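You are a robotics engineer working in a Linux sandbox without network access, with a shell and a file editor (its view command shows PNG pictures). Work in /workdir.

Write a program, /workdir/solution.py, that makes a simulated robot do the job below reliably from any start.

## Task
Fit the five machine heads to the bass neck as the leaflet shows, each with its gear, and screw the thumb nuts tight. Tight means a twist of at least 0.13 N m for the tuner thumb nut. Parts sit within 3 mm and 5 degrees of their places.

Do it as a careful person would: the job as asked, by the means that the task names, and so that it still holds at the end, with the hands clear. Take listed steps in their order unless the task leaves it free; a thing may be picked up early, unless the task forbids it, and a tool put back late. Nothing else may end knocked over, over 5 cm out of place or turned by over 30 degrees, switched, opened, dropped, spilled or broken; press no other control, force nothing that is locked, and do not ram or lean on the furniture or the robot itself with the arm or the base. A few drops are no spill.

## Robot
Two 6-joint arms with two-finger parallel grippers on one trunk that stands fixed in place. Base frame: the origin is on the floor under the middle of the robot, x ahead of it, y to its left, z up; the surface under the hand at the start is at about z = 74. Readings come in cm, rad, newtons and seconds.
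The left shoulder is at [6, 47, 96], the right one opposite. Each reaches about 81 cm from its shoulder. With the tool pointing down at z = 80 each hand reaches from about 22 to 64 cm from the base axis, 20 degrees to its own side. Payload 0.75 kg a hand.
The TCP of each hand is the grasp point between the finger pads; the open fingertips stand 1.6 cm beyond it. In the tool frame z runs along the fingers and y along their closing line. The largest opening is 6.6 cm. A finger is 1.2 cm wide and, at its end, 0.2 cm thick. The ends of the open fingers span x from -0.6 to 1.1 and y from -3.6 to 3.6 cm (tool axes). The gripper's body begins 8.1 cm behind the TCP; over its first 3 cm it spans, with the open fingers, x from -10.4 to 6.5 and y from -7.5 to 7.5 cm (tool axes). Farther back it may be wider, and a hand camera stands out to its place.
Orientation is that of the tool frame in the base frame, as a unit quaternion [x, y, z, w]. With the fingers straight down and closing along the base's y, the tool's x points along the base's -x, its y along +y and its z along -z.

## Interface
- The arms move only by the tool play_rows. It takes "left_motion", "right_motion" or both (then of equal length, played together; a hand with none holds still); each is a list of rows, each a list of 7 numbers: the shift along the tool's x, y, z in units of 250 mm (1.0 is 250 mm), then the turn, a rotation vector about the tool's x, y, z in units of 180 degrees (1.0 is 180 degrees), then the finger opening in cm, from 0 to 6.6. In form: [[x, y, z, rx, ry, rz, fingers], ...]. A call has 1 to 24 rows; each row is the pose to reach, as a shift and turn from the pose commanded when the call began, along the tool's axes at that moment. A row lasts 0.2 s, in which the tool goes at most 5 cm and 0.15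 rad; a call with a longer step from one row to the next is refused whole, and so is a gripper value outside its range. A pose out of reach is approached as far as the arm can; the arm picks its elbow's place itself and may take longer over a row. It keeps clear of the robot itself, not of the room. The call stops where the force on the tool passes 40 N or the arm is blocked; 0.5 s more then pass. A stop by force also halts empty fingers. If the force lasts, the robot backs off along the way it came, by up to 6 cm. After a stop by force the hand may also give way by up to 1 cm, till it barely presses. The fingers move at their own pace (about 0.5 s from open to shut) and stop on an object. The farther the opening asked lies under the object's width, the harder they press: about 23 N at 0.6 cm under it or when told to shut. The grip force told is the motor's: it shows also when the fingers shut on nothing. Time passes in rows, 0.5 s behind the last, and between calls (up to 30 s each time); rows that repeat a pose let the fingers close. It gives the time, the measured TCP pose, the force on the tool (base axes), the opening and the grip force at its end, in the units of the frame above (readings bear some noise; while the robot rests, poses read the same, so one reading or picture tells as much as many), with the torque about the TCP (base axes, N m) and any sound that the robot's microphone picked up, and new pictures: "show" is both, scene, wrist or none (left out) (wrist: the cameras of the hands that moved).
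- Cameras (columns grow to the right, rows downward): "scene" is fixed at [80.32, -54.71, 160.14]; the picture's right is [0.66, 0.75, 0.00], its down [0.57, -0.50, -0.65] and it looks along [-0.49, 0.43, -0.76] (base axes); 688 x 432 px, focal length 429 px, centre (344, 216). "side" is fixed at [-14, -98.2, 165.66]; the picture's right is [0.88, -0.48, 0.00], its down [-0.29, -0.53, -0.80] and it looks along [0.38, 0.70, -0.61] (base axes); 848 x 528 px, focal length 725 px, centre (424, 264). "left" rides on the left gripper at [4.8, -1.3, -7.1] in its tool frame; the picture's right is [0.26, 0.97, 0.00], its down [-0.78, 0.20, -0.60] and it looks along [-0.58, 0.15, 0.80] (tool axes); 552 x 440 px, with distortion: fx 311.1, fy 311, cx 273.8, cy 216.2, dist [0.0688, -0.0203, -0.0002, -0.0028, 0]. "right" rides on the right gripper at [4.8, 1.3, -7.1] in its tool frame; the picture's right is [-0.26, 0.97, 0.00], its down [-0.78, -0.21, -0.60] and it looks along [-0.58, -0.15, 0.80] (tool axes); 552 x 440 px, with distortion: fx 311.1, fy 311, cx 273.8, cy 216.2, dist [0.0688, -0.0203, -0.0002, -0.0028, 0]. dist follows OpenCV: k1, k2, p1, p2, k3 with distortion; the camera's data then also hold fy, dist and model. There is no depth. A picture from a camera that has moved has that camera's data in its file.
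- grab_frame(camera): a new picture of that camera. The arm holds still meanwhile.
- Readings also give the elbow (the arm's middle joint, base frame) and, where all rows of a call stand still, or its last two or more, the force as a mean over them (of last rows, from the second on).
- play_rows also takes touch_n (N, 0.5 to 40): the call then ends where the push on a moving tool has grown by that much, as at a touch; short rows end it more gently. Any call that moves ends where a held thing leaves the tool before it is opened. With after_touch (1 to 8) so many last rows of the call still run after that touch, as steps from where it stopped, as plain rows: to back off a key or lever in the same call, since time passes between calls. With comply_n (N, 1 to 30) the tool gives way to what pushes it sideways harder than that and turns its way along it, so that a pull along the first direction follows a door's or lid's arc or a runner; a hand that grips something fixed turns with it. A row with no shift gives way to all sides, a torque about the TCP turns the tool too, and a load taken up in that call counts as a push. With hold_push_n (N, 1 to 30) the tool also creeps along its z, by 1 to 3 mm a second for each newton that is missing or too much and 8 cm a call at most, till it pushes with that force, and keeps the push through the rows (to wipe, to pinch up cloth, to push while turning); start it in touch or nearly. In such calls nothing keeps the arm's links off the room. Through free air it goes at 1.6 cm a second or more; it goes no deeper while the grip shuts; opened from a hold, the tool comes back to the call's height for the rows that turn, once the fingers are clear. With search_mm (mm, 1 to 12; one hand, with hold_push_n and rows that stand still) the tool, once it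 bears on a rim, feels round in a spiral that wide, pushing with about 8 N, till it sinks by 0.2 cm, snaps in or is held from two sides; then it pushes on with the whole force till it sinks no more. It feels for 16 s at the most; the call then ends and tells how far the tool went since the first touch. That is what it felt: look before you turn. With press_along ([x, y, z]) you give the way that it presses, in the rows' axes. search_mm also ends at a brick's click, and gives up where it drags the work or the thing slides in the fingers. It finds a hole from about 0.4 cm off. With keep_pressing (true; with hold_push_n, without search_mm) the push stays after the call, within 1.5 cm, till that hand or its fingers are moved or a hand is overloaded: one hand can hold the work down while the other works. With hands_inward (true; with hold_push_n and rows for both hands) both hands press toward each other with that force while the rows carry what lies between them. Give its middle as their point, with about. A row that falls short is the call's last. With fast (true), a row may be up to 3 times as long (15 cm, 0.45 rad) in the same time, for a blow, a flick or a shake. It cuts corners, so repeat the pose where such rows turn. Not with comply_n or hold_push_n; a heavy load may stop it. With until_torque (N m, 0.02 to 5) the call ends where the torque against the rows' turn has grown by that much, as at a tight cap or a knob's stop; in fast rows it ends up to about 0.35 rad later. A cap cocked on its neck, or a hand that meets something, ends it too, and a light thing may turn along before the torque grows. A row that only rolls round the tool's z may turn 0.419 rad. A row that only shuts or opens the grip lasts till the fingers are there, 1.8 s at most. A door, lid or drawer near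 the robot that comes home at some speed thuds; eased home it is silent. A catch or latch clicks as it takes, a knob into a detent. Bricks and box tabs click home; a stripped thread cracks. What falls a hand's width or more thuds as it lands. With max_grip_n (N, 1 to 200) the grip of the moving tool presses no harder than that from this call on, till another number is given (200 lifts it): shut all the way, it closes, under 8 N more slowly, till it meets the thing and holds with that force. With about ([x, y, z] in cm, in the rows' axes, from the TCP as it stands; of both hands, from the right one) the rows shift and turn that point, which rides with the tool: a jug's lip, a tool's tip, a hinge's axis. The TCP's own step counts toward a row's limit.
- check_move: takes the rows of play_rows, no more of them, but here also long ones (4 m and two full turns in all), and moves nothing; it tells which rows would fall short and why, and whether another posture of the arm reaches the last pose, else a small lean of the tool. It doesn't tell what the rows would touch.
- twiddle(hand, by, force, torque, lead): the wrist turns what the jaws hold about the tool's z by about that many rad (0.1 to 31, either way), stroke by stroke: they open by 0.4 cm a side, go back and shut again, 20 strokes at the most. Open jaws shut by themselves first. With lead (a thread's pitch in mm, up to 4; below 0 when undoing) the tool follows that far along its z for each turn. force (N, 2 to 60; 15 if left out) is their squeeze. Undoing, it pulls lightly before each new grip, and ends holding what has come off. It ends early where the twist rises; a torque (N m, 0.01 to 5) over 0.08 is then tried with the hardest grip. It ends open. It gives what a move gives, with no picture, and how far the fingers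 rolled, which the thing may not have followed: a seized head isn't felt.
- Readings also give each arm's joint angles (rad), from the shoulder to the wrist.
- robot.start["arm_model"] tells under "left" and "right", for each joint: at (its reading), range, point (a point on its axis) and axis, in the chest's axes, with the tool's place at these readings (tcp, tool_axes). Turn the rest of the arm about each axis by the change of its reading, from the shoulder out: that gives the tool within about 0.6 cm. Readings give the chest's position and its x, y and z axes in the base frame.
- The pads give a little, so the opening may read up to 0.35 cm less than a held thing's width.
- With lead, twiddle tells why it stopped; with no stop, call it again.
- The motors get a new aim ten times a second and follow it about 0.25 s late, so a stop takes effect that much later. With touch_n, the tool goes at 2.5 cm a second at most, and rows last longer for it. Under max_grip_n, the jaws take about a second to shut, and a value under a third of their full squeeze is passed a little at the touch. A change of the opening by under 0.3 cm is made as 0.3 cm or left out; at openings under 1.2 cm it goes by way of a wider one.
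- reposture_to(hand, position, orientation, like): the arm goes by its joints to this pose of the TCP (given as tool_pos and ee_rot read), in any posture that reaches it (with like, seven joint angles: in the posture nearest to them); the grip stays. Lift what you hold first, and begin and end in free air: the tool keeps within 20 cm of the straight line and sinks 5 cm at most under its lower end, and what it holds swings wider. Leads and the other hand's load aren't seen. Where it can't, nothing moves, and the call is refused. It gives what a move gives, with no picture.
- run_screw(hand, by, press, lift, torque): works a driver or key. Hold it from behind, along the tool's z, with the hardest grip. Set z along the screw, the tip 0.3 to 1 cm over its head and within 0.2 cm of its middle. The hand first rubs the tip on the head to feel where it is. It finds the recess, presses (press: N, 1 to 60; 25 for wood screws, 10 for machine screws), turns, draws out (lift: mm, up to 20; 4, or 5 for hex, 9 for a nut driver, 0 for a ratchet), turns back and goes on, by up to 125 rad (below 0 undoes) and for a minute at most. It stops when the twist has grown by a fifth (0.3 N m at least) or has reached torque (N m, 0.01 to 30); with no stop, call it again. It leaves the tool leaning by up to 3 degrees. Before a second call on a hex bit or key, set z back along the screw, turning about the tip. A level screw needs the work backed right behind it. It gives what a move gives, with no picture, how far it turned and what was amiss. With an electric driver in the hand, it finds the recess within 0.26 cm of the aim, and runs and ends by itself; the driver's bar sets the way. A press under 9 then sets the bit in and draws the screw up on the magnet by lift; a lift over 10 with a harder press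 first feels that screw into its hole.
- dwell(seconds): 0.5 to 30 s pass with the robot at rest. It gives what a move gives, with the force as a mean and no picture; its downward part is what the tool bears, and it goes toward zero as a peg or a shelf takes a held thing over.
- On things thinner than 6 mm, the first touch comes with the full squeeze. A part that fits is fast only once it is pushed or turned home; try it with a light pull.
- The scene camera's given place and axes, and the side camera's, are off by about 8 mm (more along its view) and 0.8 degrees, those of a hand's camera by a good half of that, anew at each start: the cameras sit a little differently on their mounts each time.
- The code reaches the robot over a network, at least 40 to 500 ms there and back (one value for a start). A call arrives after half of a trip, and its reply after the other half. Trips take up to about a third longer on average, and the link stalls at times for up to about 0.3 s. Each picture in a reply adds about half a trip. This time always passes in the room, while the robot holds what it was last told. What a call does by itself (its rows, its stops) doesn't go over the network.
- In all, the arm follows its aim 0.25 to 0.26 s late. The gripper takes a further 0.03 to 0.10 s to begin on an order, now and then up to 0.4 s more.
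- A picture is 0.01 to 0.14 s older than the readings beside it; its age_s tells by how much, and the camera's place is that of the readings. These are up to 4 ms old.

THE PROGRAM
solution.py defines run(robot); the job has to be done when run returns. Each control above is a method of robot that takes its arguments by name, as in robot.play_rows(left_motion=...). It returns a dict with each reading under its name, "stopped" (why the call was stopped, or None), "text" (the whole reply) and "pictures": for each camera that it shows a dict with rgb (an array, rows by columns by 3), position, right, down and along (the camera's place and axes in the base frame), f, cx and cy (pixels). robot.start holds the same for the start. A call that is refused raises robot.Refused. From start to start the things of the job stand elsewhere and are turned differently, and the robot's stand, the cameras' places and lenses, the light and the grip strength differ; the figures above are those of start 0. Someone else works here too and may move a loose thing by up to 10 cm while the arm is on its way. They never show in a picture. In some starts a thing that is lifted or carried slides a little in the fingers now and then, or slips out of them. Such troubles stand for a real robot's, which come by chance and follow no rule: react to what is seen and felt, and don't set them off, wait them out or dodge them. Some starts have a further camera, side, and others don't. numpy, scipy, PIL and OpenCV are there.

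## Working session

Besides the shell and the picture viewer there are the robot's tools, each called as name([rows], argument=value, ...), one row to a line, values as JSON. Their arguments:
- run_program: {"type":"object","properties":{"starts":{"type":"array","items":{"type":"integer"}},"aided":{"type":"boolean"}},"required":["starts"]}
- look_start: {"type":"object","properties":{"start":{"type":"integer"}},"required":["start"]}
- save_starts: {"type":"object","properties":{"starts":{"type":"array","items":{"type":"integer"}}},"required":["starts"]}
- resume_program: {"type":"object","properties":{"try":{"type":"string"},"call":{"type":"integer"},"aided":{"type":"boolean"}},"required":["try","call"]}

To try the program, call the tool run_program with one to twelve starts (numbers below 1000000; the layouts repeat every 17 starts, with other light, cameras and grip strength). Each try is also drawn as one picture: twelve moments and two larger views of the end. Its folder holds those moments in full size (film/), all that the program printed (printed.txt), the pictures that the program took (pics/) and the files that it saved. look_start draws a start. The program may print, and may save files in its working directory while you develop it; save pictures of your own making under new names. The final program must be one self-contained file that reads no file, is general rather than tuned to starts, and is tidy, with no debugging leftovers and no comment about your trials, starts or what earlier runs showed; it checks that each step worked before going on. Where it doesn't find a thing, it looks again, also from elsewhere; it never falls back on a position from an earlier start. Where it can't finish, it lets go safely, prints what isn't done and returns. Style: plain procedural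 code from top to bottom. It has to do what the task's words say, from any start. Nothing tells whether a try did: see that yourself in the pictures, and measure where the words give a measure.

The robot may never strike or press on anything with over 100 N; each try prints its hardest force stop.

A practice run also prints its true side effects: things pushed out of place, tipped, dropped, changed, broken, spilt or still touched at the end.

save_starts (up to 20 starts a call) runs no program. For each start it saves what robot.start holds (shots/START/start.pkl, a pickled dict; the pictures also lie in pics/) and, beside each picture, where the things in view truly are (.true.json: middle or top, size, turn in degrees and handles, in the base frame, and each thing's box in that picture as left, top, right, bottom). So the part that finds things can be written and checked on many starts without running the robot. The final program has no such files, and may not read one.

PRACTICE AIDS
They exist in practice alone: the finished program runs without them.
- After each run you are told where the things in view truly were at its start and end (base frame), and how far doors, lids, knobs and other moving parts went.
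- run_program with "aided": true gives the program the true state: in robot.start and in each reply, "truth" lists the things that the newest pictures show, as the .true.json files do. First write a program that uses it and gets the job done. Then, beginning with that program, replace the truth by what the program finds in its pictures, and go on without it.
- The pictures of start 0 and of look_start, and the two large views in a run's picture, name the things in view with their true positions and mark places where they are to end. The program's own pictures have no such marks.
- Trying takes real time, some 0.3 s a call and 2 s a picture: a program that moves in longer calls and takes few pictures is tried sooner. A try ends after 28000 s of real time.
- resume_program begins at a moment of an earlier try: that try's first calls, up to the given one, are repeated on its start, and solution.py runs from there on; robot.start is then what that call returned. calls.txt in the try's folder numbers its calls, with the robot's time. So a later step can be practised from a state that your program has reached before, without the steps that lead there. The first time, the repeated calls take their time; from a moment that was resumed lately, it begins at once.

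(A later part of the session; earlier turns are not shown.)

```bash
cd /workdir && cat src/55_find.py src/60_grasps.py
```

```text
# ---------------------------------------------------------------- finding the parts

SEARCHED = (-20.2, -53), (19, 72)   # the bench from its near edge to the leaflet
WOOD_CUTS = {z: (distance(WOOD, np.stack(np.meshgrid(np.arange(-10, 20, 0.2), np.arange(-55, 55, 0.2), [z]), -1)[:, :, 0]) < 0.1)
             .astype(np.float32) for z in (77.8, 78.6, 79.1)}


def behind_wood(eye, points):
    """1 for each point that the neck or a rack hides from the eye."""
    behind = np.zeros(points.shape[:2], np.float32)
    for z, cut in WOOD_CUTS.items():
        share = (z - points[..., 2:]) / np.maximum(eye[2] - points[..., 2:], 0.1)
        crossing = (points + share * (eye - points))[..., :2]
        behind = np.maximum(behind, sample(cut, (crossing + [10, 55]) / 0.2) * (share[..., 0] > 0))
    return behind


def evidence(views, look, points, blur):
    """How much the pictures agree that each point has this look."""
    flat = points.reshape(len(points), -1, 3)
    total, count = np.zeros(flat.shape[:2], np.float32), np.zeros(flat.shape[:2], np.float32)
    for view in views:
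        local = apply(inv(camera(view)), flat)
        pixels = project(view, local)
        seen = (in_frame(view, pixels) & (local[..., 2] > 4)) * (1 - sample(hidden(view).astype(np.float32), pixels))
        seen *= 1 - behind_wood(camera(view)[:3, 3], flat)
        like = cv2.GaussianBlur(likeness(view, look), (0, 0), blur * view.K[0, 0] / max(np.median(local[..., 2]), 10))
        total += seen * np.log(sample(like, pixels) + 0.08)
        count += seen
    return (np.exp(total / np.maximum(count, 0.01)) - 0.08).reshape(points.shape[:-1]) * (count > 0.5).reshape(points.shape[:-1])


def candidates(views, shape, low, high):
    """Places in a stretch of the bench where such a part may lie, the likeliest first."""
    cell, low, high = 0.3, np.maximum(low, SEARCHED[0]), np.minimum(high, SEARCHED[1])
    xs, ys, zs = np.arange(low[0], high[0], cell), np.arange(low[1], high[1], cell), np.arange(74.5, 80.6, 0.7)
    points = np.stack(np.meshgrid(xs, ys, zs, indexing="ij"), -1)
    height = distance(FURNITURE, points)
    field = evidence(views, shape.look, points, 0.15) * (height > 0.25) * (height < shape.size / 2)
    field *= (distance(part_solids(), points, 1.0) > 0.6).all(2, keepdims=True)
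    top = ndimage.gaussian_filter(field.max(2), shape.size / 4 / cell) - ndimage.gaussian_filter(field.max(2), shape.size * 0.7 / cell)
    peaks = np.argwhere((top == ndimage.maximum_filter(top, int(0.7 * shape.size / cell))) & (top > 0.06))
    levels = ndimage.gaussian_filter(field, [shape.size / 4 / cell] * 2 + [0.5]).argmax(2)
    return [points[i, j, levels[i, j]] for i, j in sorted(peaks, key=lambda p: -top[tuple(p)])]


def cover(views, shape, T):
    """How much of the part's silhouette has its look, and by how many pixels that outweighs the rest."""
    like = np.concatenate([likeness(view, shape.look)[silhouette(view, M @ T, shape) > hidden(view)] for view, M in views])
    return like.sum() / max(len(like), 1), (2 * like - 1).sum()


def guesses(views, shape, near, count):
    """Rough poses that put the part's core where the pictures show its look."""
    cell, half = 0.25, 32
    steps = np.arange(-half, half + 1) * cell
    field = evidence(views, shape.look, near + np.stack(np.meshgrid(steps, steps, steps, indexing="ij"), -1), 0.2).ravel()
    strides = np.array([len(steps) ** 2, len(steps), 1])
    reach = np.arange(-4, 5) * (2 if shape is HEAD else 1)
    shifts = corners(reach, reach, reach[1:-1] * 1.5).astype(int)
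    cores = np.round((shape.core - shape.middle) @ np.swapaxes(shape.turns, 1, 2) / cell).astype(int)
    starts, moves = ((cores + half) @ strides).astype(np.int32), (shifts @ strides).astype(np.int32)
    lows = (shape.turns[:, 2] @ (np.vstack(shape.pieces)[::3] - shape.middle).T).min(1)
    scores = np.stack([field[starts + m].mean(1) for m in moves], 1)
    scores[near[2] + shifts[:, 2] * cell + lows[:, None] < TABLE_TOP - 0.5] = 0
    found = []
    for k in np.argsort(-scores.max(1))[:count]:
        R = shape.turns[k]
        found.append(pose(R, near + shifts[scores[k].argmax()] * cell - R @ shape.middle))
    return found


def standing(shape, near):
    """The pose of a gear or nut that stands level on whatever is under this place."""
    pegs = [T for T in shape.usual if norm((T[:3, 3] - near)[:2]) < 1]
    line = near * [1, 1, 0] + np.arange(TABLE_TOP, near[2] + 0.3, 0.05)[:, None] * UP
    return pegs[0] if pegs else pose(p=near * [1, 1, 0] + line[distance(BENCH + WOOD, line) < 0.01, 2].max(initial=TABLE_TOP) * UP)


def locate(views, shape, near, likely=()):
    """The pose of the part that lies near a place, and how well it fits (0 to 1). Standing level is preferred."""
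    views = [v for v in views if in_frame(v, project(v, apply(inv(camera(v)), near)), 20)]
    sights, starts, best = on_board(views), [], (None, 0.0, -np.inf)
    if not views:
        return best[:2]
    rough = sorted(guesses(views, shape, near, 120), key=lambda T: -cover(sights, shape, T)[1])
    for T in [T for T in [*likely, *shape.usual] if norm(apply(T, shape.middle) - near) < shape.size] + rough:
        if len(starts) < (8 if shape is HEAD else 4) and all(gap(T, other)[1] > 0.5 for other, _, _ in starts):
            starts.append((T, shape.doubt, 0.0))
    if shape is not HEAD:
        starts.append((standing(shape, near), [1, 1, 0.02, 1e-3, 1e-3, 1e-3], 0.3))
    for T, spread, favour in starts:
        T, share = fit(shape, sights, T, spread, [10, 8, 6, 4, 3, 2])
        like, area = cover(sights, shape, T)
        if area * (0.5 + share) + favour * abs(area) > best[2]:
            best = T, min(share, like), area * (0.5 + share) + favour * abs(area)
    return best[:2]


def shows_hole(views, T, z):
    """Above zero if the pictures show a hole in the nut's end at z, below zero if they show none."""
    vote = 0.0
    for view, M in on_board(views):
        facing = -unit(apply(M @ T, [0, 0, z])) @ (M @ T)[:3, 2] * np.sign(z - NUT.middle[2])
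        bright = view.rgb.mean(2, dtype=np.float32) + 3
        inner, outer = (np.median(sample(bright, project(view, apply(M @ T, circle(r, 16, z)))[None])) for r in (0.12, 0.52))
        vote += max(facing - 0.2, 0) * (0.82 - inner / outer)
    return vote


def right_way_up(views, shape, T):
    """A gear has no top; a nut has its hole at the lower end."""
    over = turned(np.eye(4), [np.pi, 0, 0], shape.middle)
    T = T @ over if T[2, 2] < 0 and shape is not HEAD else T
    return T @ over if shape is NUT and shows_hole(views, T, 1.1) > shows_hole(views, T, 0) else T


def middle_of(part):
    return apply(part.T, part.shape.middle)


def nearer_hand(place):
    return min(SIDE, key=lambda hand: norm((shoulder(hand) - job.arm[hand].calibration[12:15] - place)[:2]))


def overlaps(shape, T, parts):
    solids = [s for p in parts for s in placed(p.T, p.shape.solids)]
    return bool(solids) and np.mean(distance(solids, apply(T, shape.core)) < 0.35) > 0.15


def plausible(part, T):
    """Whether a part can be at this pose: on the bench, resting on something, and not inside anything."""
    core, others = apply(T, part.shape.core), part_solids(part)
    gaps = distance(GROUND + others, apply(T, np.vstack(part.shape.pieces)))
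    return gaps.min() < 0.7 and np.mean(distance(BENCH + WOOD, core) < -0.25) < 0.35 and SEARCHED[0][0] < core[:, 0].mean() < SEARCHED[1][0]


def loose(shape):
    return [part for part in job.parts if part.shape is shape and part.seat is None]


def forget(parts):
    job.parts = [part for part in job.parts if all(part is not gone for gone in parts)]


def list_parts(views, shape, low, high):
    """Add the parts of this shape that the pictures show in a stretch of the bench; of too many, the clearest stay."""
    tried = []
    for _ in range(2):
        places = [p for p in candidates(views, shape, low, high) if all(norm(p - old) > 0.5 for old in tried)][:12]
        tried += places
        for T, quality in sorted([locate(views, shape, p) for p in places], key=lambda found: -found[1]):
            part = SimpleNamespace(shape=shape, T=T, quality=quality, seat=None, tries=0, flats=0, worked=[])
            if quality > shape.faint and not overlaps(shape, T, job.parts) and plausible(part, T):
                job.parts.append(part)
    wanted = len(SEATS) - sum(part.shape is shape and part.seat is not None for part in job.parts)
    forget(sorted(loose(shape), key=lambda part: -part.quality)[wanted + (shape is HEAD):])


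def survey(shapes):
    """Look over the whole bench, each time from other places, and list the loose parts of these shapes anew."""
    views, again = [], job.surveys > 0
    job.surveys += 1
    for x, y in [(-10, 4), (-10, -12), (-10, -28), (10, -28), (10, -12), (10, 4),
                 (10, 21), (-10, 20), (-10, 37), (-10, 54), (8, 56), (9, 39)]:
        target = np.array([x, y, MAT_TOP + 1]) + again * job.random.uniform(-4, 4, 3) * [1, 1, 0]
        try:
            views += look(nearer_hand(target), target, 30, 1, 0.7 if again else 0.45)
        except Trouble as trouble:
            print("Skipped a view:", trouble)
    for shape in shapes:
        forget(loose(shape))
        list_parts(views, shape, *SEARCHED)


def inspect(part):
    """Take a close look at a loose part and at the heads around it. If it isn't there, it is struck off the list."""
    shape, near = part.shape, middle_of(part)
    views = look(nearer_hand(near), near, 19 if shape is HEAD else 14, 3)
    T, part.quality = locate(views, shape, near, [part.T])
    alike = [other for other in job.parts if other.shape is shape and other is not part]
    [keep(v, 'inspect', shape=shape.look, **({} if T is None else {'H': T})) for v in views]  # DEV
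    if part.quality < shape.clear or not plausible(part, T) or overlaps(shape, T, [other for other in alike if other.seat is not None]):
        forget([part])
        list_parts(views, shape, near[:2] - 11, near[:2] + 11)
        raise Trouble("no %s lies where one was seen" % shape.name)
    part.T = right_way_up(views, shape, T)
    forget([other for other in alike if overlaps(shape, other.T, [part])])
    if shape is HEAD:
        list_parts(views, HEAD, near[:2] - 9, near[:2] + 9)


def past_others(view, part):
    """The view with those parts blanked out that may stand in front of this one."""
    mask, M = hidden(view), inv(camera(view))
    for other in job.parts:
        if other is not part and middle_of(other)[2] > middle_of(part)[2] - 0.2 and norm(middle_of(other) - middle_of(part)) < 12:
            mask = mask | cv2.dilate(silhouette(view, M @ other.T, other.shape), np.ones((9, 9), np.uint8))
    return SimpleNamespace(**{**vars(view), "maps": {**view.maps, "hidden": mask}})


def refit(part, views, spread, reaches=(6, 4, 3, 2), start=None):
    """The part's pose as these pictures have it, and whether they show it at all. The spread is in the board's axes."""
    sights = on_board([past_others(view, part) for view in views])
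    T = part.T if start is None else start
    T, share = fit(part.shape, sights, T, spread, reaches, pose(p=apply(T, part.shape.middle)))
    return T, min(share, cover(sights, part.shape, T)[0])


# ---------------------------------------------------------------- grasps, and the way from one to the next

TIP = np.array([0.39, 0.0, 1.62])   # the middle of the fingertips' edge
LEANS = np.radians([-62, -58, -54, -50, -46, -41, -35, -28, -20, -10, 0, 10, 20, 28, 35, 41, 46, 50, 54, 58, 62])


def pinches(name, frame, depth, bearings, leans, width, play_, cost):
    """Grasps about the frame's z: the fingers close across it and their lowest corner lies depth below its origin."""
    grasps = []
    for bearing in np.radians(bearings):
        for lean in leans:
            R, edge = DOWN @ rot_y(lean), 0.51 * np.sign(lean)
            corner = np.array([edge * np.cos(2 * lean), 0, -depth])
            T = frame @ pose(rot_z(bearing)) @ pose(R, corner - R @ (TIP - [edge, 0, 0]))
            grasps.append(SimpleNamespace(name=name, T=T, width=width, opening=width + 2 * play_, cost=cost + 0.3 * lean ** 2))
    return grasps


def fits_round(shape, grasp):
    """Whether the fingers pass the rest of the part as they close."""
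    dense = np.linspace(1.62, -6, 40)
    fingers = np.vstack([finger(side, opening, dense) for side in (-1, 1)
                         for opening in np.linspace(grasp.width + 0.3, grasp.opening + 0.2, 3)])
    fingers = np.vstack([fingers, (fingers[:-2] + fingers[2:]) / 2])
    return distance(shape.solids, apply(grasp.T, fingers)).min() > 0.11


def head_grasps():
    round_ = np.arange(0, 360, 7.5)
    grasps = pinches("stud and worm", pose(p=[0, 1.0, 0.7]), 0.38, (0, 180), LEANS, 2.69, 0.55, 0.0)
    grasps += pinches("stud", pose(p=[0, 0, 0.7]), 0.38, round_, LEANS, 0.68, 0.6, 0.3)
    grasps += pinches("plate", pose(p=[0, 0, 0.09]), 0.4, (90, 270), LEANS, 3.08, 0.55, 0.2)
    grasps += pinches("paddle", pose(p=[5.35, 1.94, 0.69]), 0.5, range(0, 360, 30), LEANS[4:-4:2], 3.3, 0.55, 0.8)
    for a in np.radians(range(0, 360, 30)):
        grasps += pinches("post", pose(rot_z(a) @ rot_y(np.pi / 2), [0, 0, -1.9]), 0.5, (0, 180), LEANS[4:-4:2], 1.38, 0.6, 0.1)
    return [grasp for grasp in grasps if fits_round(HEAD, grasp)]


def nut_grasps():
    """The first kind serves to screw a nut on; the others get it out of a corner or turn it up."""
    middle = pose(p=NUT.middle)
    grasps = pinches("rim", middle, 0.35, [0], LEANS, 1.75, 0.575, 0.0)
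    grasps += pinches("top", middle, -0.05, [0], LEANS[3:-3], 1.75, 0.35, 0.7)
    for tilt in (-0.22, 0.22):
        grasps += pinches("top", middle @ pose(rot_x(tilt)), 0.05, [0], LEANS[3:-3], 1.75, 0.35, 0.9)
    grasps += pinches("foot", middle @ pose(rot_x(np.pi)), 0.35, [0], LEANS[::2], 1.75, 0.575, 0.0)
    grasps += pinches("side", middle @ pose(rot_y(np.pi / 2)), 0.3, (0, 180), LEANS[8:-8], 1.75, 0.35, 0.2)
    return grasps + pinches("ends", middle @ pose(rot_y(np.pi / 2)), 0.3, (90, 270), LEANS[6:-6], 1.1, 0.45, 0.2)


SPINS = np.array([pose(rot_z(a)) for a in np.radians(range(0, 360, 10))])
HEAD.grasps, HEAD.spins = head_grasps(), SPINS[:1]
GEAR.grasps, GEAR.spins = pinches("rim", pose(p=[0, 0, 0.35]), 0.25, [0], LEANS, 2.65, 0.5, 0.0), SPINS
NUT.grasps, NUT.spins = nut_grasps(), SPINS
LYING = Rotation.align_vectors([UP], [[0.1, -0.844, 0.527]])[0].as_matrix()
HEAD.rests = [rot_z(a) @ LYING for a in np.radians(range(0, 360, 20))]
GEAR.rests = [np.eye(3)]
NUT.rests = [np.eye(3)] * 3 + [rot_z(a) @ rot_y(np.pi / 2) for a in np.radians(range(0, 360, 45))]
# How far each part needs room to rise, and how far it is lifted before it can be drawn back along the fingers.
HEAD.rise, GEAR.rise, NUT.rise = 4.0, 1.8, 1.6
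HEAD.lift, GEAR.lift, NUT.lift = 4.0, 1.8, 0.4
# How far a part may be from where it was seen (board's axes), and how far it may slide in the fingers (tool's axes).
HEAD.shift, HEAD.slide = [0.3, 0.3, 0.05, 0.02, 0.02, 0.03], [0.2, 0.06, 0.2, 0.15, 0.15, 0.15]
GEAR.shift = NUT.shift = [0.3, 0.3, 0.01, 0.002, 0.002, 0.002]
GEAR.slide = NUT.slide = [0.1, 0.02, 0.1, 0.005, 0.05, 0.005]


def backed(T, by):
    """Tool poses drawn back along the fingers."""
    return T @ pose(p=[0, 0, -by])


def grasp_costs(hand, grasps, places, solids, rise):
    """How awkward each grasp is on a part at each of these places, with room to rise; infinite if it can't be done."""
    T = (places[:, None] @ np.array([grasp.T for grasp in grasps])).reshape(-1, 4, 4)
    openings, costs = np.tile([grasp.opening for grasp in grasps], len(places)), np.full(len(T), np.inf)
    for opening in np.unique(openings):
        k, points = np.flatnonzero((openings == opening) & (T[:, 2, 2] < -0.4)), gripper_points(opening)
        if len(k):
            reach = np.min([slack(joints_for(hand, P)) for P in (T[k], backed(T[k], 3), shifted(T[k], rise * UP))], 0)
            k, reach = k[reach > 0.01], reach[reach > 0.01]
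            free = room(T[k], points, solids, 0.1) > 0.05
            k, reach = k[free], reach[free]
            beside = np.minimum(room(shifted(T[k], 0.4 * UP), points, solids, 0.45), room(backed(T[k], 3), points, solids, 0.45))
            tight = 2.5 * (0.45 - beside) + 8 * np.maximum(0.3 - reach, 0) ** 2 + 0.4 * (1 + T[k, 2, 2])
            costs[k] = np.where(beside > 0.05, tight, np.inf)
    return costs.reshape(len(places), -1) + [grasp.cost for grasp in grasps]


def cost_table(choices, places, spins, solids, rise):
    """The costs by place, by spin about the part's axis, and by choice of hand and grasp."""
    table = np.zeros((len(places) * len(spins), len(choices)))
    for hand in SIDE:
        own = [k for k, choice in enumerate(choices) if choice[0] == hand]
        if own and len(places):
            table[:, own] = grasp_costs(hand, [choices[k][1] for k in own], (places[:, None] @ spins).reshape(-1, 4, 4), solids, rise)
    return table.reshape(len(places), len(spins), len(choices))


def easiest(shape, choices, places, solids, rise):
    """For each place and each choice of hand and grasp: the least cost, and the part's pose spun to suit it."""
    table = cost_table(choices, places, shape.spins, solids, rise)
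    return table.min(1), places[:, None] @ shape.spins[table.argmin(1)]


NOTCH = np.radians(5)
STROKES = {3: 1.5, 4: 0.8, 5: 0.55, 6: 0.4, 9: 0.0}   # half a stroke's length in notches, and what its shortness costs


def strokes(choices, place, solids):
    """For each choice of hand and grasp, the best stroke about a stud: its cost, the nut's pose midway, half its length."""
    spins = np.array([pose(rot_z(a)) for a in np.arange(72) * NOTCH])
    fit_ = [k for k, (_, grasp) in enumerate(choices) if grasp.name == "rim"]
    table = np.full((len(spins), len(choices)), np.inf)
    table[:, fit_] = cost_table([choices[k] for k in fit_], place[None], spins, solids, NUT.rise)[0]
    costs = np.vstack([np.max([np.roll(table, k, 0) for k in range(-half, half + 1)], 0) + extra for half, extra in STROKES.items()])
    kind, spin = np.divmod(costs.argmin(0), len(spins))
    return costs.min(0), place @ spins[spin], np.array(list(STROKES))[kind] * NOTCH


def all_choices(shape):
    return [(hand, grasp) for hand in SIDE for grasp in shape.grasps]


def resting_places(part):
    """Poses in which the part can lie free on the mat between the two arms."""
    shape, solids, places = part.shape, obstacles(part)[len(BENCH):], []
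    spots = corners((-12, -9), range(4, 29, 6), [0]) if shape is HEAD else corners((-13.5, -10.5), range(-8, 23, 6), [0])
    for spot in spots:
        for R in shape.rests:
            low = (np.vstack(shape.pieces) @ R[2]).min()
            places.append(pose(R, (spot - R @ shape.middle) * [1, 1, 0] + (MAT_TOP - low) * UP))
    places = np.array(places)
    points = skin(shape.solids, 1.0) @ np.swapaxes(places[:, :3, :3], 1, 2) + places[:, None, :3, 3]
    places = places[(distance(solids, points).min(1) > (1.2 if shape is HEAD else 2.5)) & (points[..., 0].min(1) > -16.5)]
    return job.random.permutation(places)[:60 if shape is HEAD else 16]


def pick_costs(part, choices, solids):
    """What it costs to take the part where it lies. Grasps that failed there cost more, and tight ones come last."""
    for give in (0, 0.2, 0.4):
        near = solids[:len(BENCH)] + shrunk(solids[len(BENCH):], give)
        costs, poses = (row[0] for row in easiest(part.shape, choices, part.T[None], near, part.shape.rise))
        if np.isfinite(costs).any():
            break
    for k, (hand, grasp) in enumerate(choices):
        costs[k] += sum(0.7 * (gap(T, poses[k] @ grasp.T) < np.array([2, 0.35])).all() for other, T in job.failed if other == hand)
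    return costs + 3 * give, poses


def plan(part, goal):
    """The next move of a part toward its goal: straight there, or to a place on the mat that serves better.

    With no goal, any place on the mat will do. Gives the hand, the grasp, the part's pose before and after as the
    grasp has them, and whether that is the goal.
    """
    shape, solids, choices = part.shape, obstacles(part), all_choices(part.shape)
    first = pick_costs(part, choices, solids)
    if goal is None:
        last = np.full(len(choices), np.inf), first[1]
    elif shape is NUT:
        last = strokes(choices, goal, solids)
    else:
        last = [row[0] for row in easiest(shape, choices, goal[None], solids, shape.rise)]
    table, poses = np.array([first[0], last[0]]), np.array([first[1], last[1]])
    if table.sum(0).min() > table[1].min() + 1.2 or goal is None:
        usable = [np.argsort(row + job.random.uniform(0, 1.5, len(row)))[:min(np.isfinite(row).sum(), 110 if shape is HEAD else 30)] for row in table]
        chosen = np.unique(np.concatenate([*usable, [table.sum(0).argmin()]]))
        choices = [choices[k] for k in chosen]
        more = easiest(shape, choices, shifted(resting_places(part), 0.1 * UP), solids, 3)
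        table, poses = np.vstack([table[:, chosen], more[0]]), np.vstack([poses[:, chosen], shifted(more[1], -0.1 * UP)])
    to_go = np.r_[np.inf, 0, 30 - poses[2:, 0, 2, 2]]
    for _ in range(3):
        onward = (table + to_go[:, None]).min(0)
        to_go[2:] = np.minimum(to_go[2:], 0.6 + (table[2:] + onward).min(1))
    total = table[0] + table + to_go[:, None]
    place, k = np.unravel_index(total.argmin(), total.shape)
    if not np.isfinite(total[place, k]):
        raise Trouble("no hand can get hold of the %s" % shape.name)
    return SimpleNamespace(hand=choices[k][0], grasp=choices[k][1], start=poses[0, k], end=poses[place, k], last=place == 1,
                           cost=total[place, k])
```

```bash
cd /workdir && cat src/65_handle.py src/70_screw.py
```

```text
# ---------------------------------------------------------------- picking up and putting down

PINCH = pose(p=TIP - 0.4 * UP)


def held_pose(hand):
    return tool(hand) @ job.arm[hand].hold


def check_hold(hand):
    """Look at the part in the fingers and note how it sits there. Gives the picture."""
    arm, view = job.arm[hand], snap(hand)
    shape, sights = arm.part.shape, in_hand([view])
    if arm.width < max(arm.grasp.width - 0.6, 0.25):
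        raise Trouble("the %s has slipped in the fingers" % shape.name)
    fits = [fit(shape, sights, arm.hold, shape.slide, (4, 3, 2), PINCH)]
    if shape is HEAD and fits[0][1] < 0.7:
        tipped = [turned(arm.hold, [0, a, 0], PINCH[:3, 3]) for a in np.linspace(-1, 1, 9)]
        fits += [fit(shape, sights, T, shape.slide, (10, 8, 6, 4, 3, 2), PINCH) for T in tipped]
    hold, share = max(fits, key=lambda found: found[1] * cover(sights, shape, found[0])[0])
    n = len(outline(view, sights[0][1] @ hold, shape)[0])
    if n > 100 and share > 0.5:
        arm.hold = hold
    arm.part.T = held_pose(hand)
    keep(view, 'hold', held=arm.hold, shape=shape.look, first=arm.first); print('   hold n %d share %.2f like %.2f w %.2f' % (n, share, cover(sights, shape, arm.hold)[0], arm.width), (inv(arm.first) @ hold)[:3, 3].round(2), np.degrees(turn_of(inv(arm.first) @ hold)).round(1))  # DEV
    if shape is HEAD and share <= 0.5:
        raise Trouble("the %s has turned in the fingers" % shape.name)
    return view


def actual_grasp(hand):
    arm = job.arm[hand]
    return SimpleNamespace(**{**vars(arm.grasp), "T": inv(arm.hold)})


def check_reach(hand, place):
    """Make sure that the part, as it now sits in the fingers, can still be brought to its place."""
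    arm = job.arm[hand]
    solids = BENCH + shrunk(obstacles()[len(BENCH):], 0.15)
    if gap(arm.hold, inv(arm.grasp.T))[1] > 0.1 and \
            np.isinf(grasp_costs(hand, [actual_grasp(hand)], shifted(place, 0.2 * UP)[None], solids, arm.part.shape.rise)[0, 0]):
        raise Trouble("the %s sits too crooked in the fingers" % arm.part.shape.name)


def pick(part, step):
    """Close in on the part, with a last look on the way, take it and lift it."""
    hand, grasp, shape, arm = step.hand, step.grasp, part.shape, job.arm[step.hand]
    part.T = step.start
    job.failed.append((hand, part.T @ grasp.T))
    park(OTHER[hand])
    travel(hand, backed(part.T @ grasp.T, 3), grasp.opening)
    for back in (2.0, 1.2):
        view = snap(hand)
        T, quality = refit(part, [view], shape.shift)
        keep(view, 'last', H=T, shape=shape.look); print('   last look q %.2f' % quality, (T - part.T)[:3, 3].round(2), np.degrees(gap(T, part.T)[1]).round(1))  # DEV
        if quality < 0.4 or gap(T, part.T)[0] > 0.7:
            raise Trouble("the %s no longer lies where it was seen" % shape.name)
        part.T = T
        move(hand, backed(part.T @ grasp.T, back), 0.5)
    for back in (0.5, 0.0):
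        move(hand, backed(part.T @ grasp.T, back), 0.3)
    tell(hand, 'at part', part.T @ grasp.T)  # DEV
    hold, meant = inv(tool(hand)) @ part.T, inv(grasp.T)
    width = set_fingers(hand, 0)
    tell(hand, 'shut', part.T @ grasp.T)  # DEV
    if not -0.5 < width - grasp.width < 0.15:
        raise Trouble("the fingers missed the %s" % shape.name)
    arm.part, arm.grasp, arm.origin = part, grasp, part.T
    arm.hold = shifted(meant, (hold - meant)[:3, 3] * [1, 0, 1])
    arm.first = arm.hold  # DEV
    move(hand, shifted(tool(hand), shape.lift * UP), 0.5)
    if shape.lift < shape.rise:
        move(hand, backed(tool(hand), 2.5), 0.5)
    check_hold(hand)
    job.failed.pop()


def let_go(hand):
    """Open the fingers and draw them back."""
    arm = job.arm[hand]
    arm.part.T, arm.part = held_pose(hand), None
    set_fingers(hand, arm.grasp.opening)
    move(hand, backed(tool(hand), 3), 0.6)


def lower(hand, place, height, learn=0.6, step=0.3):
    """Bring the held part to a height over a place. Gives the height that it got to."""
    move(hand, shifted(place, height * UP) @ inv(job.arm[hand].hold), step, learn)
    tell(hand, 'lower %.2f got %s' % (height, (held_pose(hand) - place)[:3, 3].round(2)))  # DEV
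    return held_pose(hand)[2, 3] - place[2, 3]


def hover(hand, place, height):
    """Bring the held part well over a place and ease it down to the height."""
    for above in (0.2, 0.1, 0.0):
        lower(hand, place, height + above)
        if norm((held_pose(hand) - place)[:3, 3] - (height + above) * UP) < 0.1:
            break


def carry(hand, place, height):
    """Take the held part to a height over its place, and look how it sits in the fingers there."""
    check_reach(hand, place)
    travel(hand, shifted(place, height * UP) @ inv(job.arm[hand].hold))
    check_hold(hand)
    check_reach(hand, place)


def put_down(hand, place):
    """Lay the held part on the mat."""
    carry(hand, place, 3)
    lower(hand, place, 0.8, step=0.6)
    lower(hand, place, 0.0, 0)
    let_go(hand)


# ---------------------------------------------------------------- fitting the parts

# The step by which each part is lowered to feel for its hole or stud, and at how many spots it is tried.
HEAD.probe, GEAR.probe, NUT.probe = 0.3, 0.4, 0.5
HEAD.attempts, GEAR.attempts, NUT.attempts = 8, 14, 20
SPOTS = corners(np.arange(-15, 16) * 0.03, np.arange(-15, 16) * 0.03, [0])


def fitted(shape, seat):
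    return next((part for part in job.parts if part.shape is shape and part.seat == seat), None)


def touch_down(hand, place, rim):
    """Lower the held part by short steps until it is well past the rim or stands on something. Gives its height."""
    step = job.arm[hand].part.shape.probe
    hover(hand, place, rim + 0.2)
    height = lower(hand, place, rim + 0.1 - step, 0)
    for _ in range(5):
        if height < rim - 0.33:
            break
        before, height = height, lower(hand, place, max(height - step, rim - 0.25 - step), 0)
        if before - height < 0.04:
            break
    return height


def feel_in(hand, place, rim, depth):
    """Try the held part wherever its hole or stud is likeliest to be, until it sinks this deep below the rim."""
    shape, chance = job.arm[hand].part.shape, np.exp(-0.5 * (norm(SPOTS, axis=1) / 0.13) ** 2)
    for attempt in range(shape.attempts):
        there = shifted(place, SPOTS[ndimage.gaussian_filter(chance.reshape(31, 31), 3).argmax()])
        if attempt and shape is HEAD:
            check_hold(hand)
            check_reach(hand, place)
        if touch_down(hand, there, rim) < rim - depth:
            print('IN', shape.name, 'after', attempt, (held_pose(hand) - place)[:3, 3].round(2))  # DEV
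            return there
        missed = (held_pose(hand) - place)[:3, 3] * [1, 1, 0]
        chance *= 1 - 0.9 * np.exp(-0.5 * (norm(SPOTS - missed, axis=1) / 0.08) ** 2)
        lower(hand, shifted(place, missed), rim + 0.6, 0)
    raise Trouble("the %s doesn't go in" % shape.name)


def find_neck(view):
    """Note how far the neck has shifted in its rests, from the holes that this picture shows past the parts."""
    C, arm, shifts = camera(view), job.arm[view.hand], []
    covered = hidden(view).copy()
    for part in job.parts:
        if part.seat is not None or part is arm.part:
            covered |= silhouette(view, inv(C) @ part.T, part.shape)
    covered, spots = cv2.dilate(covered, np.ones((7, 7), np.uint8)), dark_spots(view)[:, :2]
    for k, hole in enumerate(HOLES[:10]):
        pixel = project(view, apply(inv(C), hole + job.neck))
        if in_frame(view, pixel, 10) and not covered[int(pixel[1]), int(pixel[0])]:
            pixel = min([pixel, *spots], key=lambda spot: norm(spot - pixel) or 12)
            for _ in range(2):
                pixel = None if pixel is None else hole_middle(view, C, k, pixel)
            if pixel is not None:
                shifts.append(on_level(view, C, pixel, NECK_TOP)[0] - hole)
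    print('   holes', np.round(shifts, 2).tolist())  # DEV
    job.neck = np.median(shifts, 0) if shifts else job.neck


def insert_head(hand, place, seat):
    """Put the post through its hole and the pin into the small one."""
    carry(hand, place, HEAD.rise)
    lower(hand, place, 3.8)
    find_neck(check_hold(hand))
    place = shifted(SEATS[seat], job.neck)
    place = feel_in(hand, place, 3.1, 0.33)
    for height in (1.7, 0.8):
        lower(hand, place, height, 0.3)
    for yaw in (0, 0.05, -0.05, 0.1, -0.1):
        if lower(hand, place @ pose(rot_z(yaw)), -0.2 - 3 * abs(yaw), 0, 0.15) < 0.22:
            break
    let_go(hand)


def find_stud(view, seat):
    """The foot of a machine head's stud, as this picture has it."""
    head = fitted(HEAD, seat)
    T, quality = refit(head, [view], [0.12, 0.12, 0.04, 0.002, 0.002, 0.02], (6, 4, 3, 2))
    keep(view, 'stud', H=T); print('   stud q %.2f' % quality, (T - head.T)[:3, 3].round(2))  # DEV
    return (T if quality > 0.45 else head.T)[:3, 3]


def over_stud(hand, place, seat):
    """Bring the held gear or nut over a stud. Gives its place by where the picture shows that machine head."""
    rise = job.arm[hand].part.shape.rise
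    carry(hand, place, rise)
    lower(hand, place, rise - 0.2)
    return shifted(place, find_stud(check_hold(hand), seat) - fitted(HEAD, seat).T[:3, 3])


def insert_gear(hand, place, seat):
    """Thread the gear onto the stud and let it slide down."""
    feel_in(hand, over_stud(hand, place, seat), 0.5, 0.28)
    let_go(hand)


# ---------------------------------------------------------------- screwing a thumb nut

FLAT = np.pi / 4      # a nut has eight flats and settles between the fingers on a pair of them
RUN = 42              # flats by which a nut surely runs free from the tip of the stud
GRIP_LEVEL = 1.05     # the fingers work as on a nut this far over the headstock
PRESS = 0.15          # and aim this much lower while they turn it


def swing(hand, midway, grasp, angle, height=0.0, opening=None, learn=0.0):
    """Turn the hand about the upright axis of a nut, to an angle from midway."""
    now = turn_of(inv(midway) @ tool(hand) @ inv(grasp.T))[2]
    angles = np.linspace(now, angle, int(abs(angle - now) / 0.135) + 2)[1:]
    poses = np.array([shifted(midway, height * UP) @ pose(rot_z(a)) for a in angles]) @ grasp.T
    follow(hand, joints_for(hand, poses), opening, learn)


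def stroke(hand, midway, grasp, half, steps, grip=True):
    """Go back with open fingers, grip the nut and turn it on by steps. Gives the twist that is felt after each."""
    arm, twists = job.arm[hand], []
    swing(hand, midway, grasp, half, 0, grasp.opening, 0.5)
    for angle in np.linspace(half, -half, steps + 1)[1:]:
        swing(hand, midway, grasp, angle, -PRESS * grip, 0 if grip else None)
        twists.append(arm.moment[2])
        aside = (tool(hand) @ inv(grasp.T) - midway)[:3, 3]
        print('   stroke %d %s a %.2f Mz %.2f w %.2f g %.0f F %s at %s %s' % (job.robot.n, 'grip' if grip else 'idle', angle, arm.moment[2], arm.width, job.reply[hand + '_grip_force'], arm.force, aside.round(2), said()[:200] if 'heard' in said() or 'crack' in said() else ''))  # DEV
        if arm.width < 1.2:
            raise Trouble("the thumb nut isn't between the fingers")
        if norm(aside[:2]) > 0.4:
            break
    return np.array(twists)


def insert_nut(hand, place, seat):
    """Set the nut on the tip of the stud, turn it back until its thread can take, and give it a first turn."""
    arm, grasp, nut = job.arm[hand], job.arm[hand].grasp, job.arm[hand].part
    half = strokes([(hand, grasp)], place, obstacles())[2][0]
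    place = over_stud(hand, place, seat)
    beside = shifted(place, 0.35 * tool(hand)[:3, 1] * [1, 1, 0])
    rim = touch_down(hand, beside, 0.14)
    lower(hand, beside, rim + 0.6, 0)
    feel_in(hand, place, rim, 0.085)
    midway = pose(place[:3, :3], held_pose(hand)[:3, 3])
    swing(hand, midway, actual_grasp(hand), half, -PRESS)
    swing(hand, midway, actual_grasp(hand), -half, -PRESS - 0.05)
    tell(hand, 'first turn, half %.2f rim %.2f' % (half, rim))  # DEV
    nut.T, nut.flats, arm.part = held_pose(hand), round(2 * half / FLAT), None
    midway[2, 3] = NECK_TOP + GRIP_LEVEL + 0.2
    while nut.flats < 8:
        stroke(hand, midway, grasp, half, 1)
        nut.flats += round(2 * half / FLAT)
    set_fingers(hand, grasp.opening)
    move(hand, backed(tool(hand), 3), 0.6)


def tighten(nut, seat):
    """Run a nut down its stud, then go on by short strokes until it stands against the hardest grip. Gives the hand."""
    choices, place = all_choices(NUT), pose(p=[*fitted(HEAD, seat).T[:2, 3], NECK_TOP + GRIP_LEVEL])
    costs, middles, halves = strokes(choices, shifted(place, 0.2 * UP), obstacles(nut))
    k = np.argmin(costs + 0.5 * np.bincount(nut.worked, minlength=len(costs)))
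    if np.isinf(costs[k]):
        raise Trouble("no hand can turn the thumb nut")
    (hand, grasp), midway, half = choices[k], shifted(middles[k], -0.2 * UP), halves[k]
    print('TIGHTEN', job.robot.n, 't%.0f' % job.reply['clock'], seat, hand, 'lean', np.degrees(np.arcsin(grasp.T[2, 0])).round(), 'half %.2f cost %.2f' % (half, costs[k]))  # DEV
    nut.worked.append(k)
    park(OTHER[hand])
    travel(hand, backed(midway @ grasp.T, 3), grasp.opening)
    move(hand, backed(midway @ grasp.T, 2.2), 0.5)
    midway[:2, 3] = find_stud(snap(hand), seat)[:2]
    for back in (1.2, 0.5, 0.0):
        move(hand, backed(midway @ grasp.T, back), 0.4)
    idle = stroke(hand, midway, grasp, half, 1, False)[0]
    while nut.flats < RUN:
        nut.flats += round(2 * half / FLAT) if stroke(hand, midway, grasp, half, 1)[0] < idle + 0.17 else RUN
    half, firm = min(half, 5 * NOTCH), 0
    idle = np.median(stroke(hand, midway, grasp, half, 3, False))
    for _ in range(30):
        firm = firm + 1 if stroke(hand, midway, grasp, half, 3).max() > idle + 0.1 else 0
        print('   firm', firm)  # DEV
        if firm == 4:
            break
    set_fingers(hand, grasp.opening)
    move(hand, backed(tool(hand), 3), 0.6)
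    if firm < 4:
        raise Trouble("the thumb nut doesn't get tight")
    return hand
```

```bash
cd /workdir && cat src/80_job.py; cat dev/tools.py; cat exp/full.py; cat dev/lib.py; cat dev/build.py
```

```text
# ---------------------------------------------------------------- the job

# Height over the headstock at which each part ends, and at which the fingers bring it.
HEAD.level, HEAD.release, HEAD.insert = 0.0, 0.0, insert_head
GEAR.level, GEAR.release, GEAR.insert = 0.17, 1.0, insert_gear
NUT.level, NUT.release, NUT.insert = 0.87, 1.36, insert_nut


def seat_pose(shape, seat, height):
    base = shifted(SEATS[seat], job.neck) if shape is HEAD else pose(p=[*fitted(HEAD, seat).T[:2, 3], NECK_TOP])
    return shifted(base, height * UP)


def sits(part, seat, height):
    """Whether a part is on this seat, and at most this much higher than it is to end."""
    goal = seat_pose(part.shape, seat, part.shape.level)
    off = middle_of(part) - apply(goal, part.shape.middle)
    square = gap(part.T, goal)[1] < 0.12 if part.shape is HEAD else abs(part.T[2, 2]) > 0.95
    return square and norm(off[:2]) < 0.45 and -0.4 < off[2] < height


def take_as_fitted(part, seat):
    goal = seat_pose(part.shape, seat, part.shape.level)
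    yaw = turn_of(inv(goal) @ part.T)[2]
    part.T = pose(goal[:3, :3] @ rot_z(yaw), [*part.T[:2, 3], goal[2, 3]]) if part.shape is HEAD else goal
    part.seat = seat


def check_seat(part, seat, hand, height):
    """Look from two sides whether a part is on its seat, at most this much too high."""
    shape, goal = part.shape, seat_pose(part.shape, seat, part.shape.level)
    views = look(hand, apply(goal, shape.middle), 16 if shape is HEAD else 13, 2)
    tilt = 0.05 if shape is HEAD else 0.02
    T, quality = refit(part, views, [0.3, 0.3, 0.5, tilt, tilt, tilt], (10, 8, 6, 4, 3, 2), shifted(goal, 0.25 * UP))
    [keep(v, 'seat', H=T, shape=shape.look) for v in views]; print('SEAT', shape.name, seat, (T - goal)[:3, 3].round(2), np.degrees(turn_of(inv(goal) @ T)).round(1), 'q %.2f' % quality)  # DEV
    part.T = T if quality > 0.45 else part.T
    return quality > 0.45 and sits(part, seat, height)


def lay_aside(hand):
    """Put the held part down on the mat, as nearly as it can rest there, or else back where it lay."""
    arm = job.arm[hand]
    move(hand, shifted(tool(hand), max(NECK_TOP + 1.5 + arm.part.shape.rise - held_pose(hand)[2, 3], 0.1) * UP))
    places = resting_places(arm.part)
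    costs, poses = easiest(arm.part.shape, [(hand, actual_grasp(hand))], shifted(places, 0.2 * UP), obstacles(), 3)
    place = poses[costs.argmin(), 0] if np.isfinite(costs).any() else shifted(arm.origin, 0.2 * UP)
    travel(hand, shifted(place, 3 * UP) @ inv(arm.hold))
    lower(hand, place, 0.0, 0, 0.4)
    let_go(hand)


def free_hands():
    """After a mishap: lay down what a hand still holds, look for what it has lost, and draw the hands back."""
    for hand, arm in job.arm.items():
        if arm.part and arm.width > 0.25:
            lay_aside(hand)
        lost, arm.part = arm.part, None
        below = np.array([*apply(tool(hand), TIP)[:2], MAT_TOP + 2])
        if lost:
            forget([lost])
        if room(tool(hand)[None], gripper_points(arm.width), obstacles())[0] < 1:
            set_fingers(hand, min(max(arm.opening, arm.width + 1), WIDE))
            move(hand, backed(tool(hand), 3), 0.6)
        if lost:
            list_parts(look(hand, below, 25, 3), lost.shape, below[:2] - 13, below[:2] + 13)


def recover(trouble):
    print("Trying again:", trouble)
    for _ in range(3):
        try:
            return free_hands()
        except Trouble as further:
            print("And then:", further)
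    raise Trouble("the hands can't be freed")


def clear_headstock():
    """Move the nuts away that the fitted machine heads would put out of reach."""
    heads = [solid for seat in SEATS for solid in placed(seat, HEAD.solids)]
    for nut in loose(NUT):
        if distance(heads, middle_of(nut), 9) < 9:
            now, later = (pick_costs(nut, all_choices(NUT), FURNITURE + more)[0].min() for more in ([], heads))
            print('CLEAR?', middle_of(nut).round(1), now, later)  # DEV
            if later > max(now + 0.3, 1.2):
                try:
                    inspect(nut)
                    step = plan(nut, None)
                    pick(nut, step)
                    put_down(step.hand, step.end)
                except Trouble as trouble:
                    recover(trouble)


def bring(part, seat):
    """Take a loose part to a seat, by way of the mat if it needs another grasp."""
    shape = part.shape
    for _ in range(5):
        inspect(part)
        for free in range(len(SEATS)):
            if not fitted(shape, free) and sits(part, free, 0.25 if shape is not NUT else 0.75):
                return take_as_fitted(part, free)
        step = plan(part, seat_pose(shape, seat, shape.release))
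        print('PLAN', job.robot.n, 't%.0f' % job.reply['clock'], shape.name, seat, step.hand, step.grasp.name, np.degrees(np.arcsin(step.grasp.T[2, 0] if step.grasp.name != 'post' else 0)).round(), step.start[:3, 3].round(1), 'tilt', np.degrees(np.arccos(step.start[2, 2].clip(-1, 1))).round(), step.end[:3, 3].round(1), step.cost.round(2), 'q %.2f' % part.quality)  # DEV
        pick(part, step)
        if step.last:
            shape.insert(step.hand, step.end, seat)
            if not check_seat(part, seat, step.hand, 0.25 if shape is not NUT else 0.75):
                raise Trouble("the %s doesn't sit right" % shape.name)
            return take_as_fitted(part, seat)
        put_down(step.hand, step.end)


def fit_part(shape, seat):
    """Get one part onto a seat."""
    for _ in range(14):
        if all(part.tries > 2 for part in loose(shape)):
            survey([shape])
        if loose(shape):
            part = min(loose(shape), key=lambda p: norm(middle_of(p) - HEADSTOCK) + 15 * p.tries)
            try:
                bring(part, seat)
            except Trouble as trouble:
                part.tries += 1
                recover(trouble)
        if fitted(shape, seat):
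            return
    raise Trouble("a %s can't be fitted" % shape.name)


def fit_nut(seat):
    """Get a nut onto a stud and screw it tight."""
    for _ in range(5):
        if not fitted(NUT, seat):
            fit_part(NUT, seat)
        nut = fitted(NUT, seat)
        try:
            if check_seat(nut, seat, tighten(nut, seat), 0.28):
                return take_as_fitted(nut, seat)
        except Trouble as trouble:
            recover(trouble)
        if not check_seat(nut, seat, nearer_hand(middle_of(nut)), 0.75):
            nut.seat = None
    raise Trouble("a thumb nut can't be screwed tight")


def begin(robot):
    job.robot, job.random = robot, np.random.default_rng(0)
    job.parts, job.failed, job.tight, job.surveys, job.neck = [], [], set(), 0, np.zeros(3)
    job.arm = {hand: SimpleNamespace(calibration=np.r_[np.zeros(12), 46.0, -14.0, np.zeros(4)], views=[], casts=[np.zeros(3)],
                                     opening=WIDE, way=np.zeros(6), bias=np.zeros(6), part=None, hold=None,
                                     information=np.diag(CALIBRATION_SPREAD ** -2.0)) for hand in SIDE}
    note(robot.start)
    for arm in job.arm.values():
        arm.aim = arm.read


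def get_ready():
    """Calibrate both arms on the board and list the parts."""
    for hand in SIDE:
        park(OTHER[hand])
        find_board(hand)
        calibrate_arm(hand)
        if not job.arm[OTHER[hand]].views:
            job.arm[OTHER[hand]].calibration[12:15] = job.arm[hand].calibration[12:15]
    survey([HEAD, GEAR, NUT])
    for a in job.arm.values(): a.views = a.views[:1]  # DEV
    [print(p.shape.name, middle_of(p).round(1), round(p.quality, 2)) for p in job.parts]  # DEV


def assemble():
    clear_headstock()
    for shape in (HEAD, GEAR):
        for seat in range(len(SEATS)):
            if not fitted(shape, seat):
                fit_part(shape, seat)
        checkpoint(shape.look)  # DEV
    for seat in range(len(SEATS)):
        fit_nut(seat)
        job.tight.add(seat)
        checkpoint('nut%d' % seat)  # DEV


def run(robot):
    begin(robot)
    try:
        get_ready()
        checkpoint('over')  # DEV
        assemble()
    except (Trouble, robot.Refused) as trouble:
        print("Giving up:", trouble)
    for step in (free_hands, lambda: park("left"), lambda: park("right")):
        try:
            step()
        except (Trouble, robot.Refused) as trouble:
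            print("While clearing the hands:", trouble)
    for seat in range(len(SEATS)):
        missing = [shape.name for shape in (HEAD, GEAR, NUT) if not fitted(shape, seat)]
        if seat not in job.tight:
            print("Not done at hole %d: %s" % (seat + 1, "no " + ", ".join(missing) if missing else "the thumb nut isn't tight"))
    if len(job.tight) == len(SEATS):
        print("All five machine heads are on, each with its gear and a tight thumb nut.")
# ---- development helpers
import pickle as _pk, time as _time, os as _os
np.set_printoptions(suppress=True, precision=3, linewidth=200)
class Counted:
    def __init__(self, robot, n=0):
        self.r, self.n, self.start, self.Refused = robot, n, robot.start, robot.Refused
    def __getattr__(self, name):
        f = getattr(self.r, name)
        def g(**kw):
            self.n += 1
            r = f(**kw)
            if r.get('stopped') or 'out of reach' in r['text']:
                print('  !', self.n, name, ' | '.join(l for l in r['text'].split('\n') if not any(l.startswith(p) for p in ('clock','left_','right_','chest')))[:300])
            return r
        return g
LOG = []
def keep(view, tag='', **kw):
    small = SimpleNamespace(**{**vars(view), 'maps': {}, 'rgb': cv2.imencode('.jpg', view.rgb, [1, 95, cv2.IMWRITE_JPEG_SAMPLING_FACTOR, cv2.IMWRITE_JPEG_SAMPLING_FACTOR_444])[1]})
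    LOG.append(dict(tag=tag, view=small, parts=[(p.shape.look, p.T, p.seat) for p in job.parts], C=camera(view), n=job.robot.n, tools={h: tool(h) for h in SIDE}, q={h: job.arm[h].q for h in SIDE},
                    widths={h: job.arm[h].width for h in SIDE}, **kw))
    return view
def _strip():
    for a in job.arm.values():
        for v in a.views: v.maps = {}
    for e in LOG:
        if 'view' in e: e['view'].maps = {}
_out = open('out.txt', 'w')
_print = print
def print(*a, **k):
    _print(*a, **k, file=_out); _out.flush()
    if a and str(a[0]).startswith(('Giving', 'Not done', 'All five', 'While')): _print(*a)
class _P(_pk.Pickler):
    def persistent_id(s, o):
        for sh in (HEAD, GEAR, NUT):
            if o is sh: return sh.look
class _U(_pk.Unpickler):
    def persistent_load(s, i): return dict(metal=HEAD, brass=GEAR, black=NUT)[i]
def save():
    _strip()
    arms = {h: SimpleNamespace(**{**vars(a), 'part': None}) for h, a in job.arm.items()}
    _pk.dump(dict(log=LOG, arm=arms), open('log.pkl', 'wb'))
def checkpoint(name):
    _strip()
    d = {k: v for k, v in vars(job).items() if k not in ('robot', 'reply')}
    with open('cp_%s.pkl' % name, 'wb') as f: _P(f).dump(dict(job=d, n=job.robot.n))
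    print('checkpoint', name, 'call', job.robot.n, 'clock', job.reply['clock'])
def restore(robot, path):
    d = _U(open(path, 'rb')).load()
    vars(job).update(d['job'])
    job.robot = Counted(robot, d['n'])
    for p in job.parts: p.shape = dict(metal=HEAD, brass=GEAR, black=NUT)[p.shape.look]
    note(robot.start)
    for p in job.parts: vars(p).setdefault('flats', 0); vars(p).setdefault('worked', [])
    if not hasattr(job, 'neck'): job.neck, job.tight = np.zeros(3), set()
def guarded(f):
    import traceback
    def run(robot):
        try: f(robot)
        except Exception as e:
            print(traceback.format_exc()); _print('FAILED', repr(e))
        finally: save()
    return run
def tell(hand, tag='', goal=None):
    a = job.arm[hand]; T = tool(hand)
    s = '' if goal is None else ' miss %s %s' % ((T[:3, 3] - goal[:3, 3]).round(2), np.degrees(turn_of(T[:3, :3] @ goal[:3, :3].T)).round(1))
    print('%d t%.0f %s %s at %s F %s M %s w %.2f g %.0f%s %s' % (job.robot.n, job.reply['clock'], hand[0], tag, T[:3, 3].round(2), a.force, a.moment, a.width, job.reply[hand + '_grip_force'], s, job.reply['stopped'] or ''))
def said():
    t=job.reply['text']; return ' | '.join(l for l in t.split('\n') if not any(l.startswith(p) for p in ('clock','left_','right_','chest','left joints','right joints')))
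_run = run
@guarded
def run(robot):
    _run(Counted(robot))
    print('END', job.robot.n, job.reply['clock'], 'cpu', _time.process_time())
LOG=[]
import sys,glob,pickle,time; sys.path.insert(0,'/workdir/dev')
for _f in sorted(glob.glob('/workdir/src/*.py')): exec(compile(open(_f).read(),_f,'exec'))
if 'begin' not in globals(): exec(open('/workdir/dev/init.py').read())
from sheet import sheet
from plot import plot
np.set_printoptions(suppress=True,precision=3,linewidth=200)
exec(open('/workdir/dev/rect.py').read())
exec(open('/workdir/dev/mock.py').read())
import json
def truth(st):
    """things in the board frame, from the saved start of the same layout"""
    T={}
    for f in glob.glob('/workdir/shots/%d/pics/*.true.json'%(st%17)):
        for t in json.load(open(f))['things']: T[(t['name'],tuple(t['centre']))]=t
    B=[(43.1,-17.5),(43.1,-12.5),(48.1,-17.5),(48.1,-22.5),(48.1,-7.5),(38.1,-12.5),(48.1,-17.5),(53.1,-12.5),(48.1,-17.5),(48.1,-12.5),(48.1,-7.5),(48.1,-17.5),(58.1,-17.5),(43.1,-2.5),(48.1,-12.5),(48.1,-17.5),(43.1,-7.5)][st%17]
    out={'machine head':[],'tuner gear':[],'tuner thumb nut':[]}
    for (n,c),t in T.items():
        if n in out: out[n].append((np.array(c)-[*B,0],t['tilt'],t['yaw']))
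    return dict(metal=out['machine head'],brass=out['tuner gear'],black=out['tuner thumb nut']),B

def load(run):
    d=pickle.load(open(glob.glob('/workdir/runs/%s*/log.pkl'%run)[0],'rb')); job.arm=d['arm']; job.parts=[]
    for e in d['log']:
        if 'view' in e and e['view'].rgb.ndim<3: e['view'].rgb=cv2.imdecode(e['view'].rgb,1)
    return d['log']
SH={'metal':HEAD,'brass':GEAR,'black':NUT}
class _U(pickle.Unpickler):
    def persistent_load(s, i): return SH[i]
def load_cp(path):
    vars(job).update(_U(open(glob.glob('/workdir/runs/'+path)[0],'rb')).load()['job'])
def pic_views(run,lo=1,hi=9999):
    out=[]
    for f in sorted(glob.glob('/workdir/runs/%s/pics/*.json'%run)):
        b=f.split('/')[-1][:-5]
        if 'true' in b: continue
        n,h=b.split('_')[:2]
        if h not in SIDE or not lo<=int(n)<=hi: continue
        j=json.load(open(f)); j=j.get('camera',j)
        C=pose(Rotation.from_matrix(np.stack([j[k] for k in ('right','down','along')],1)).as_matrix(),j['position'])
        q=inverse(h,C@inv(MOUNT[h])); rgb=cv2.imread(f[:-5]+'.png')[...,::-1].copy()
        out.append(SimpleNamespace(n=int(n),hand=h,q=q,width=6.6,K=np.array([[j['f'],0,j['cx']],[0,j['fy'],j['cy']],[0,0,1]]),dist=np.array(j['dist'],float),rgb=rgb,maps={},gains=np.ones(3,np.float32),other=(np.array([0.,0,1.5,0,1.5,0]),6.6)))
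    return out
def survey_views(run,count=12,upto=None):
    """the last pictures before the first checkpoint, with that checkpoint loaded"""
    d=_U(open('/workdir/runs/%s/cp_over.pkl'%run,'rb')).load(); vars(job).update(d['job'])
    V=pic_views(run,1,140); k=[i for i in range(1,len(V)) if V[i].hand=='left' and V[i-1].hand=='right'][0]
    nr=sum(nearer_hand(np.array([x,y,76.3]))=='right' for x,y in [(-10, 4), (-10, -12), (-10, -28), (10, -28), (10, -12), (10, 4),(10, 21), (-10, 20)])
    V=V[k-nr:k-nr+12]
    for v in V:
        v.gains=np.exp(-np.median(job.arm[v.hand].casts[-15:],0)).astype(np.float32)
        s=SIDE[OTHER[v.hand]]; v.other=(inverse(OTHER[v.hand],pose(rot_z(s*0.3)@DOWN,[27,-s*42,100])),6.6)
    return V
def marked(v,t,sc=0.7):
    im=v.rgb.copy()
    for k,col in (('metal',(0,255,255)),('brass',(255,0,255)),('black',(0,255,0))):
        for p,_,_ in t[k]:
            l=apply(inv(camera(v)),p)
            if l[2]>3: cv2.circle(im,tuple(project(v,l).astype(int).tolist()),22,col,1)
    return cv2.resize(im,None,fx=sc,fy=sc,interpolation=cv2.INTER_AREA)
import sys,glob
parts=[open(f).read() for f in sorted(glob.glob('/workdir/src/*.py'))]
txt=''.join(parts)
if len(sys.argv)>1:
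    if 'def begin(' not in txt: txt+=open('/workdir/dev/init.py').read()
    txt+='\n'+open('/workdir/dev/tools.py').read()
    for f in sys.argv[1:]: txt+='\n'+open(f).read()
open('/workdir/solution.py','w').write(txt.rstrip()+'\n')
compile(txt,'solution.py','exec')
```

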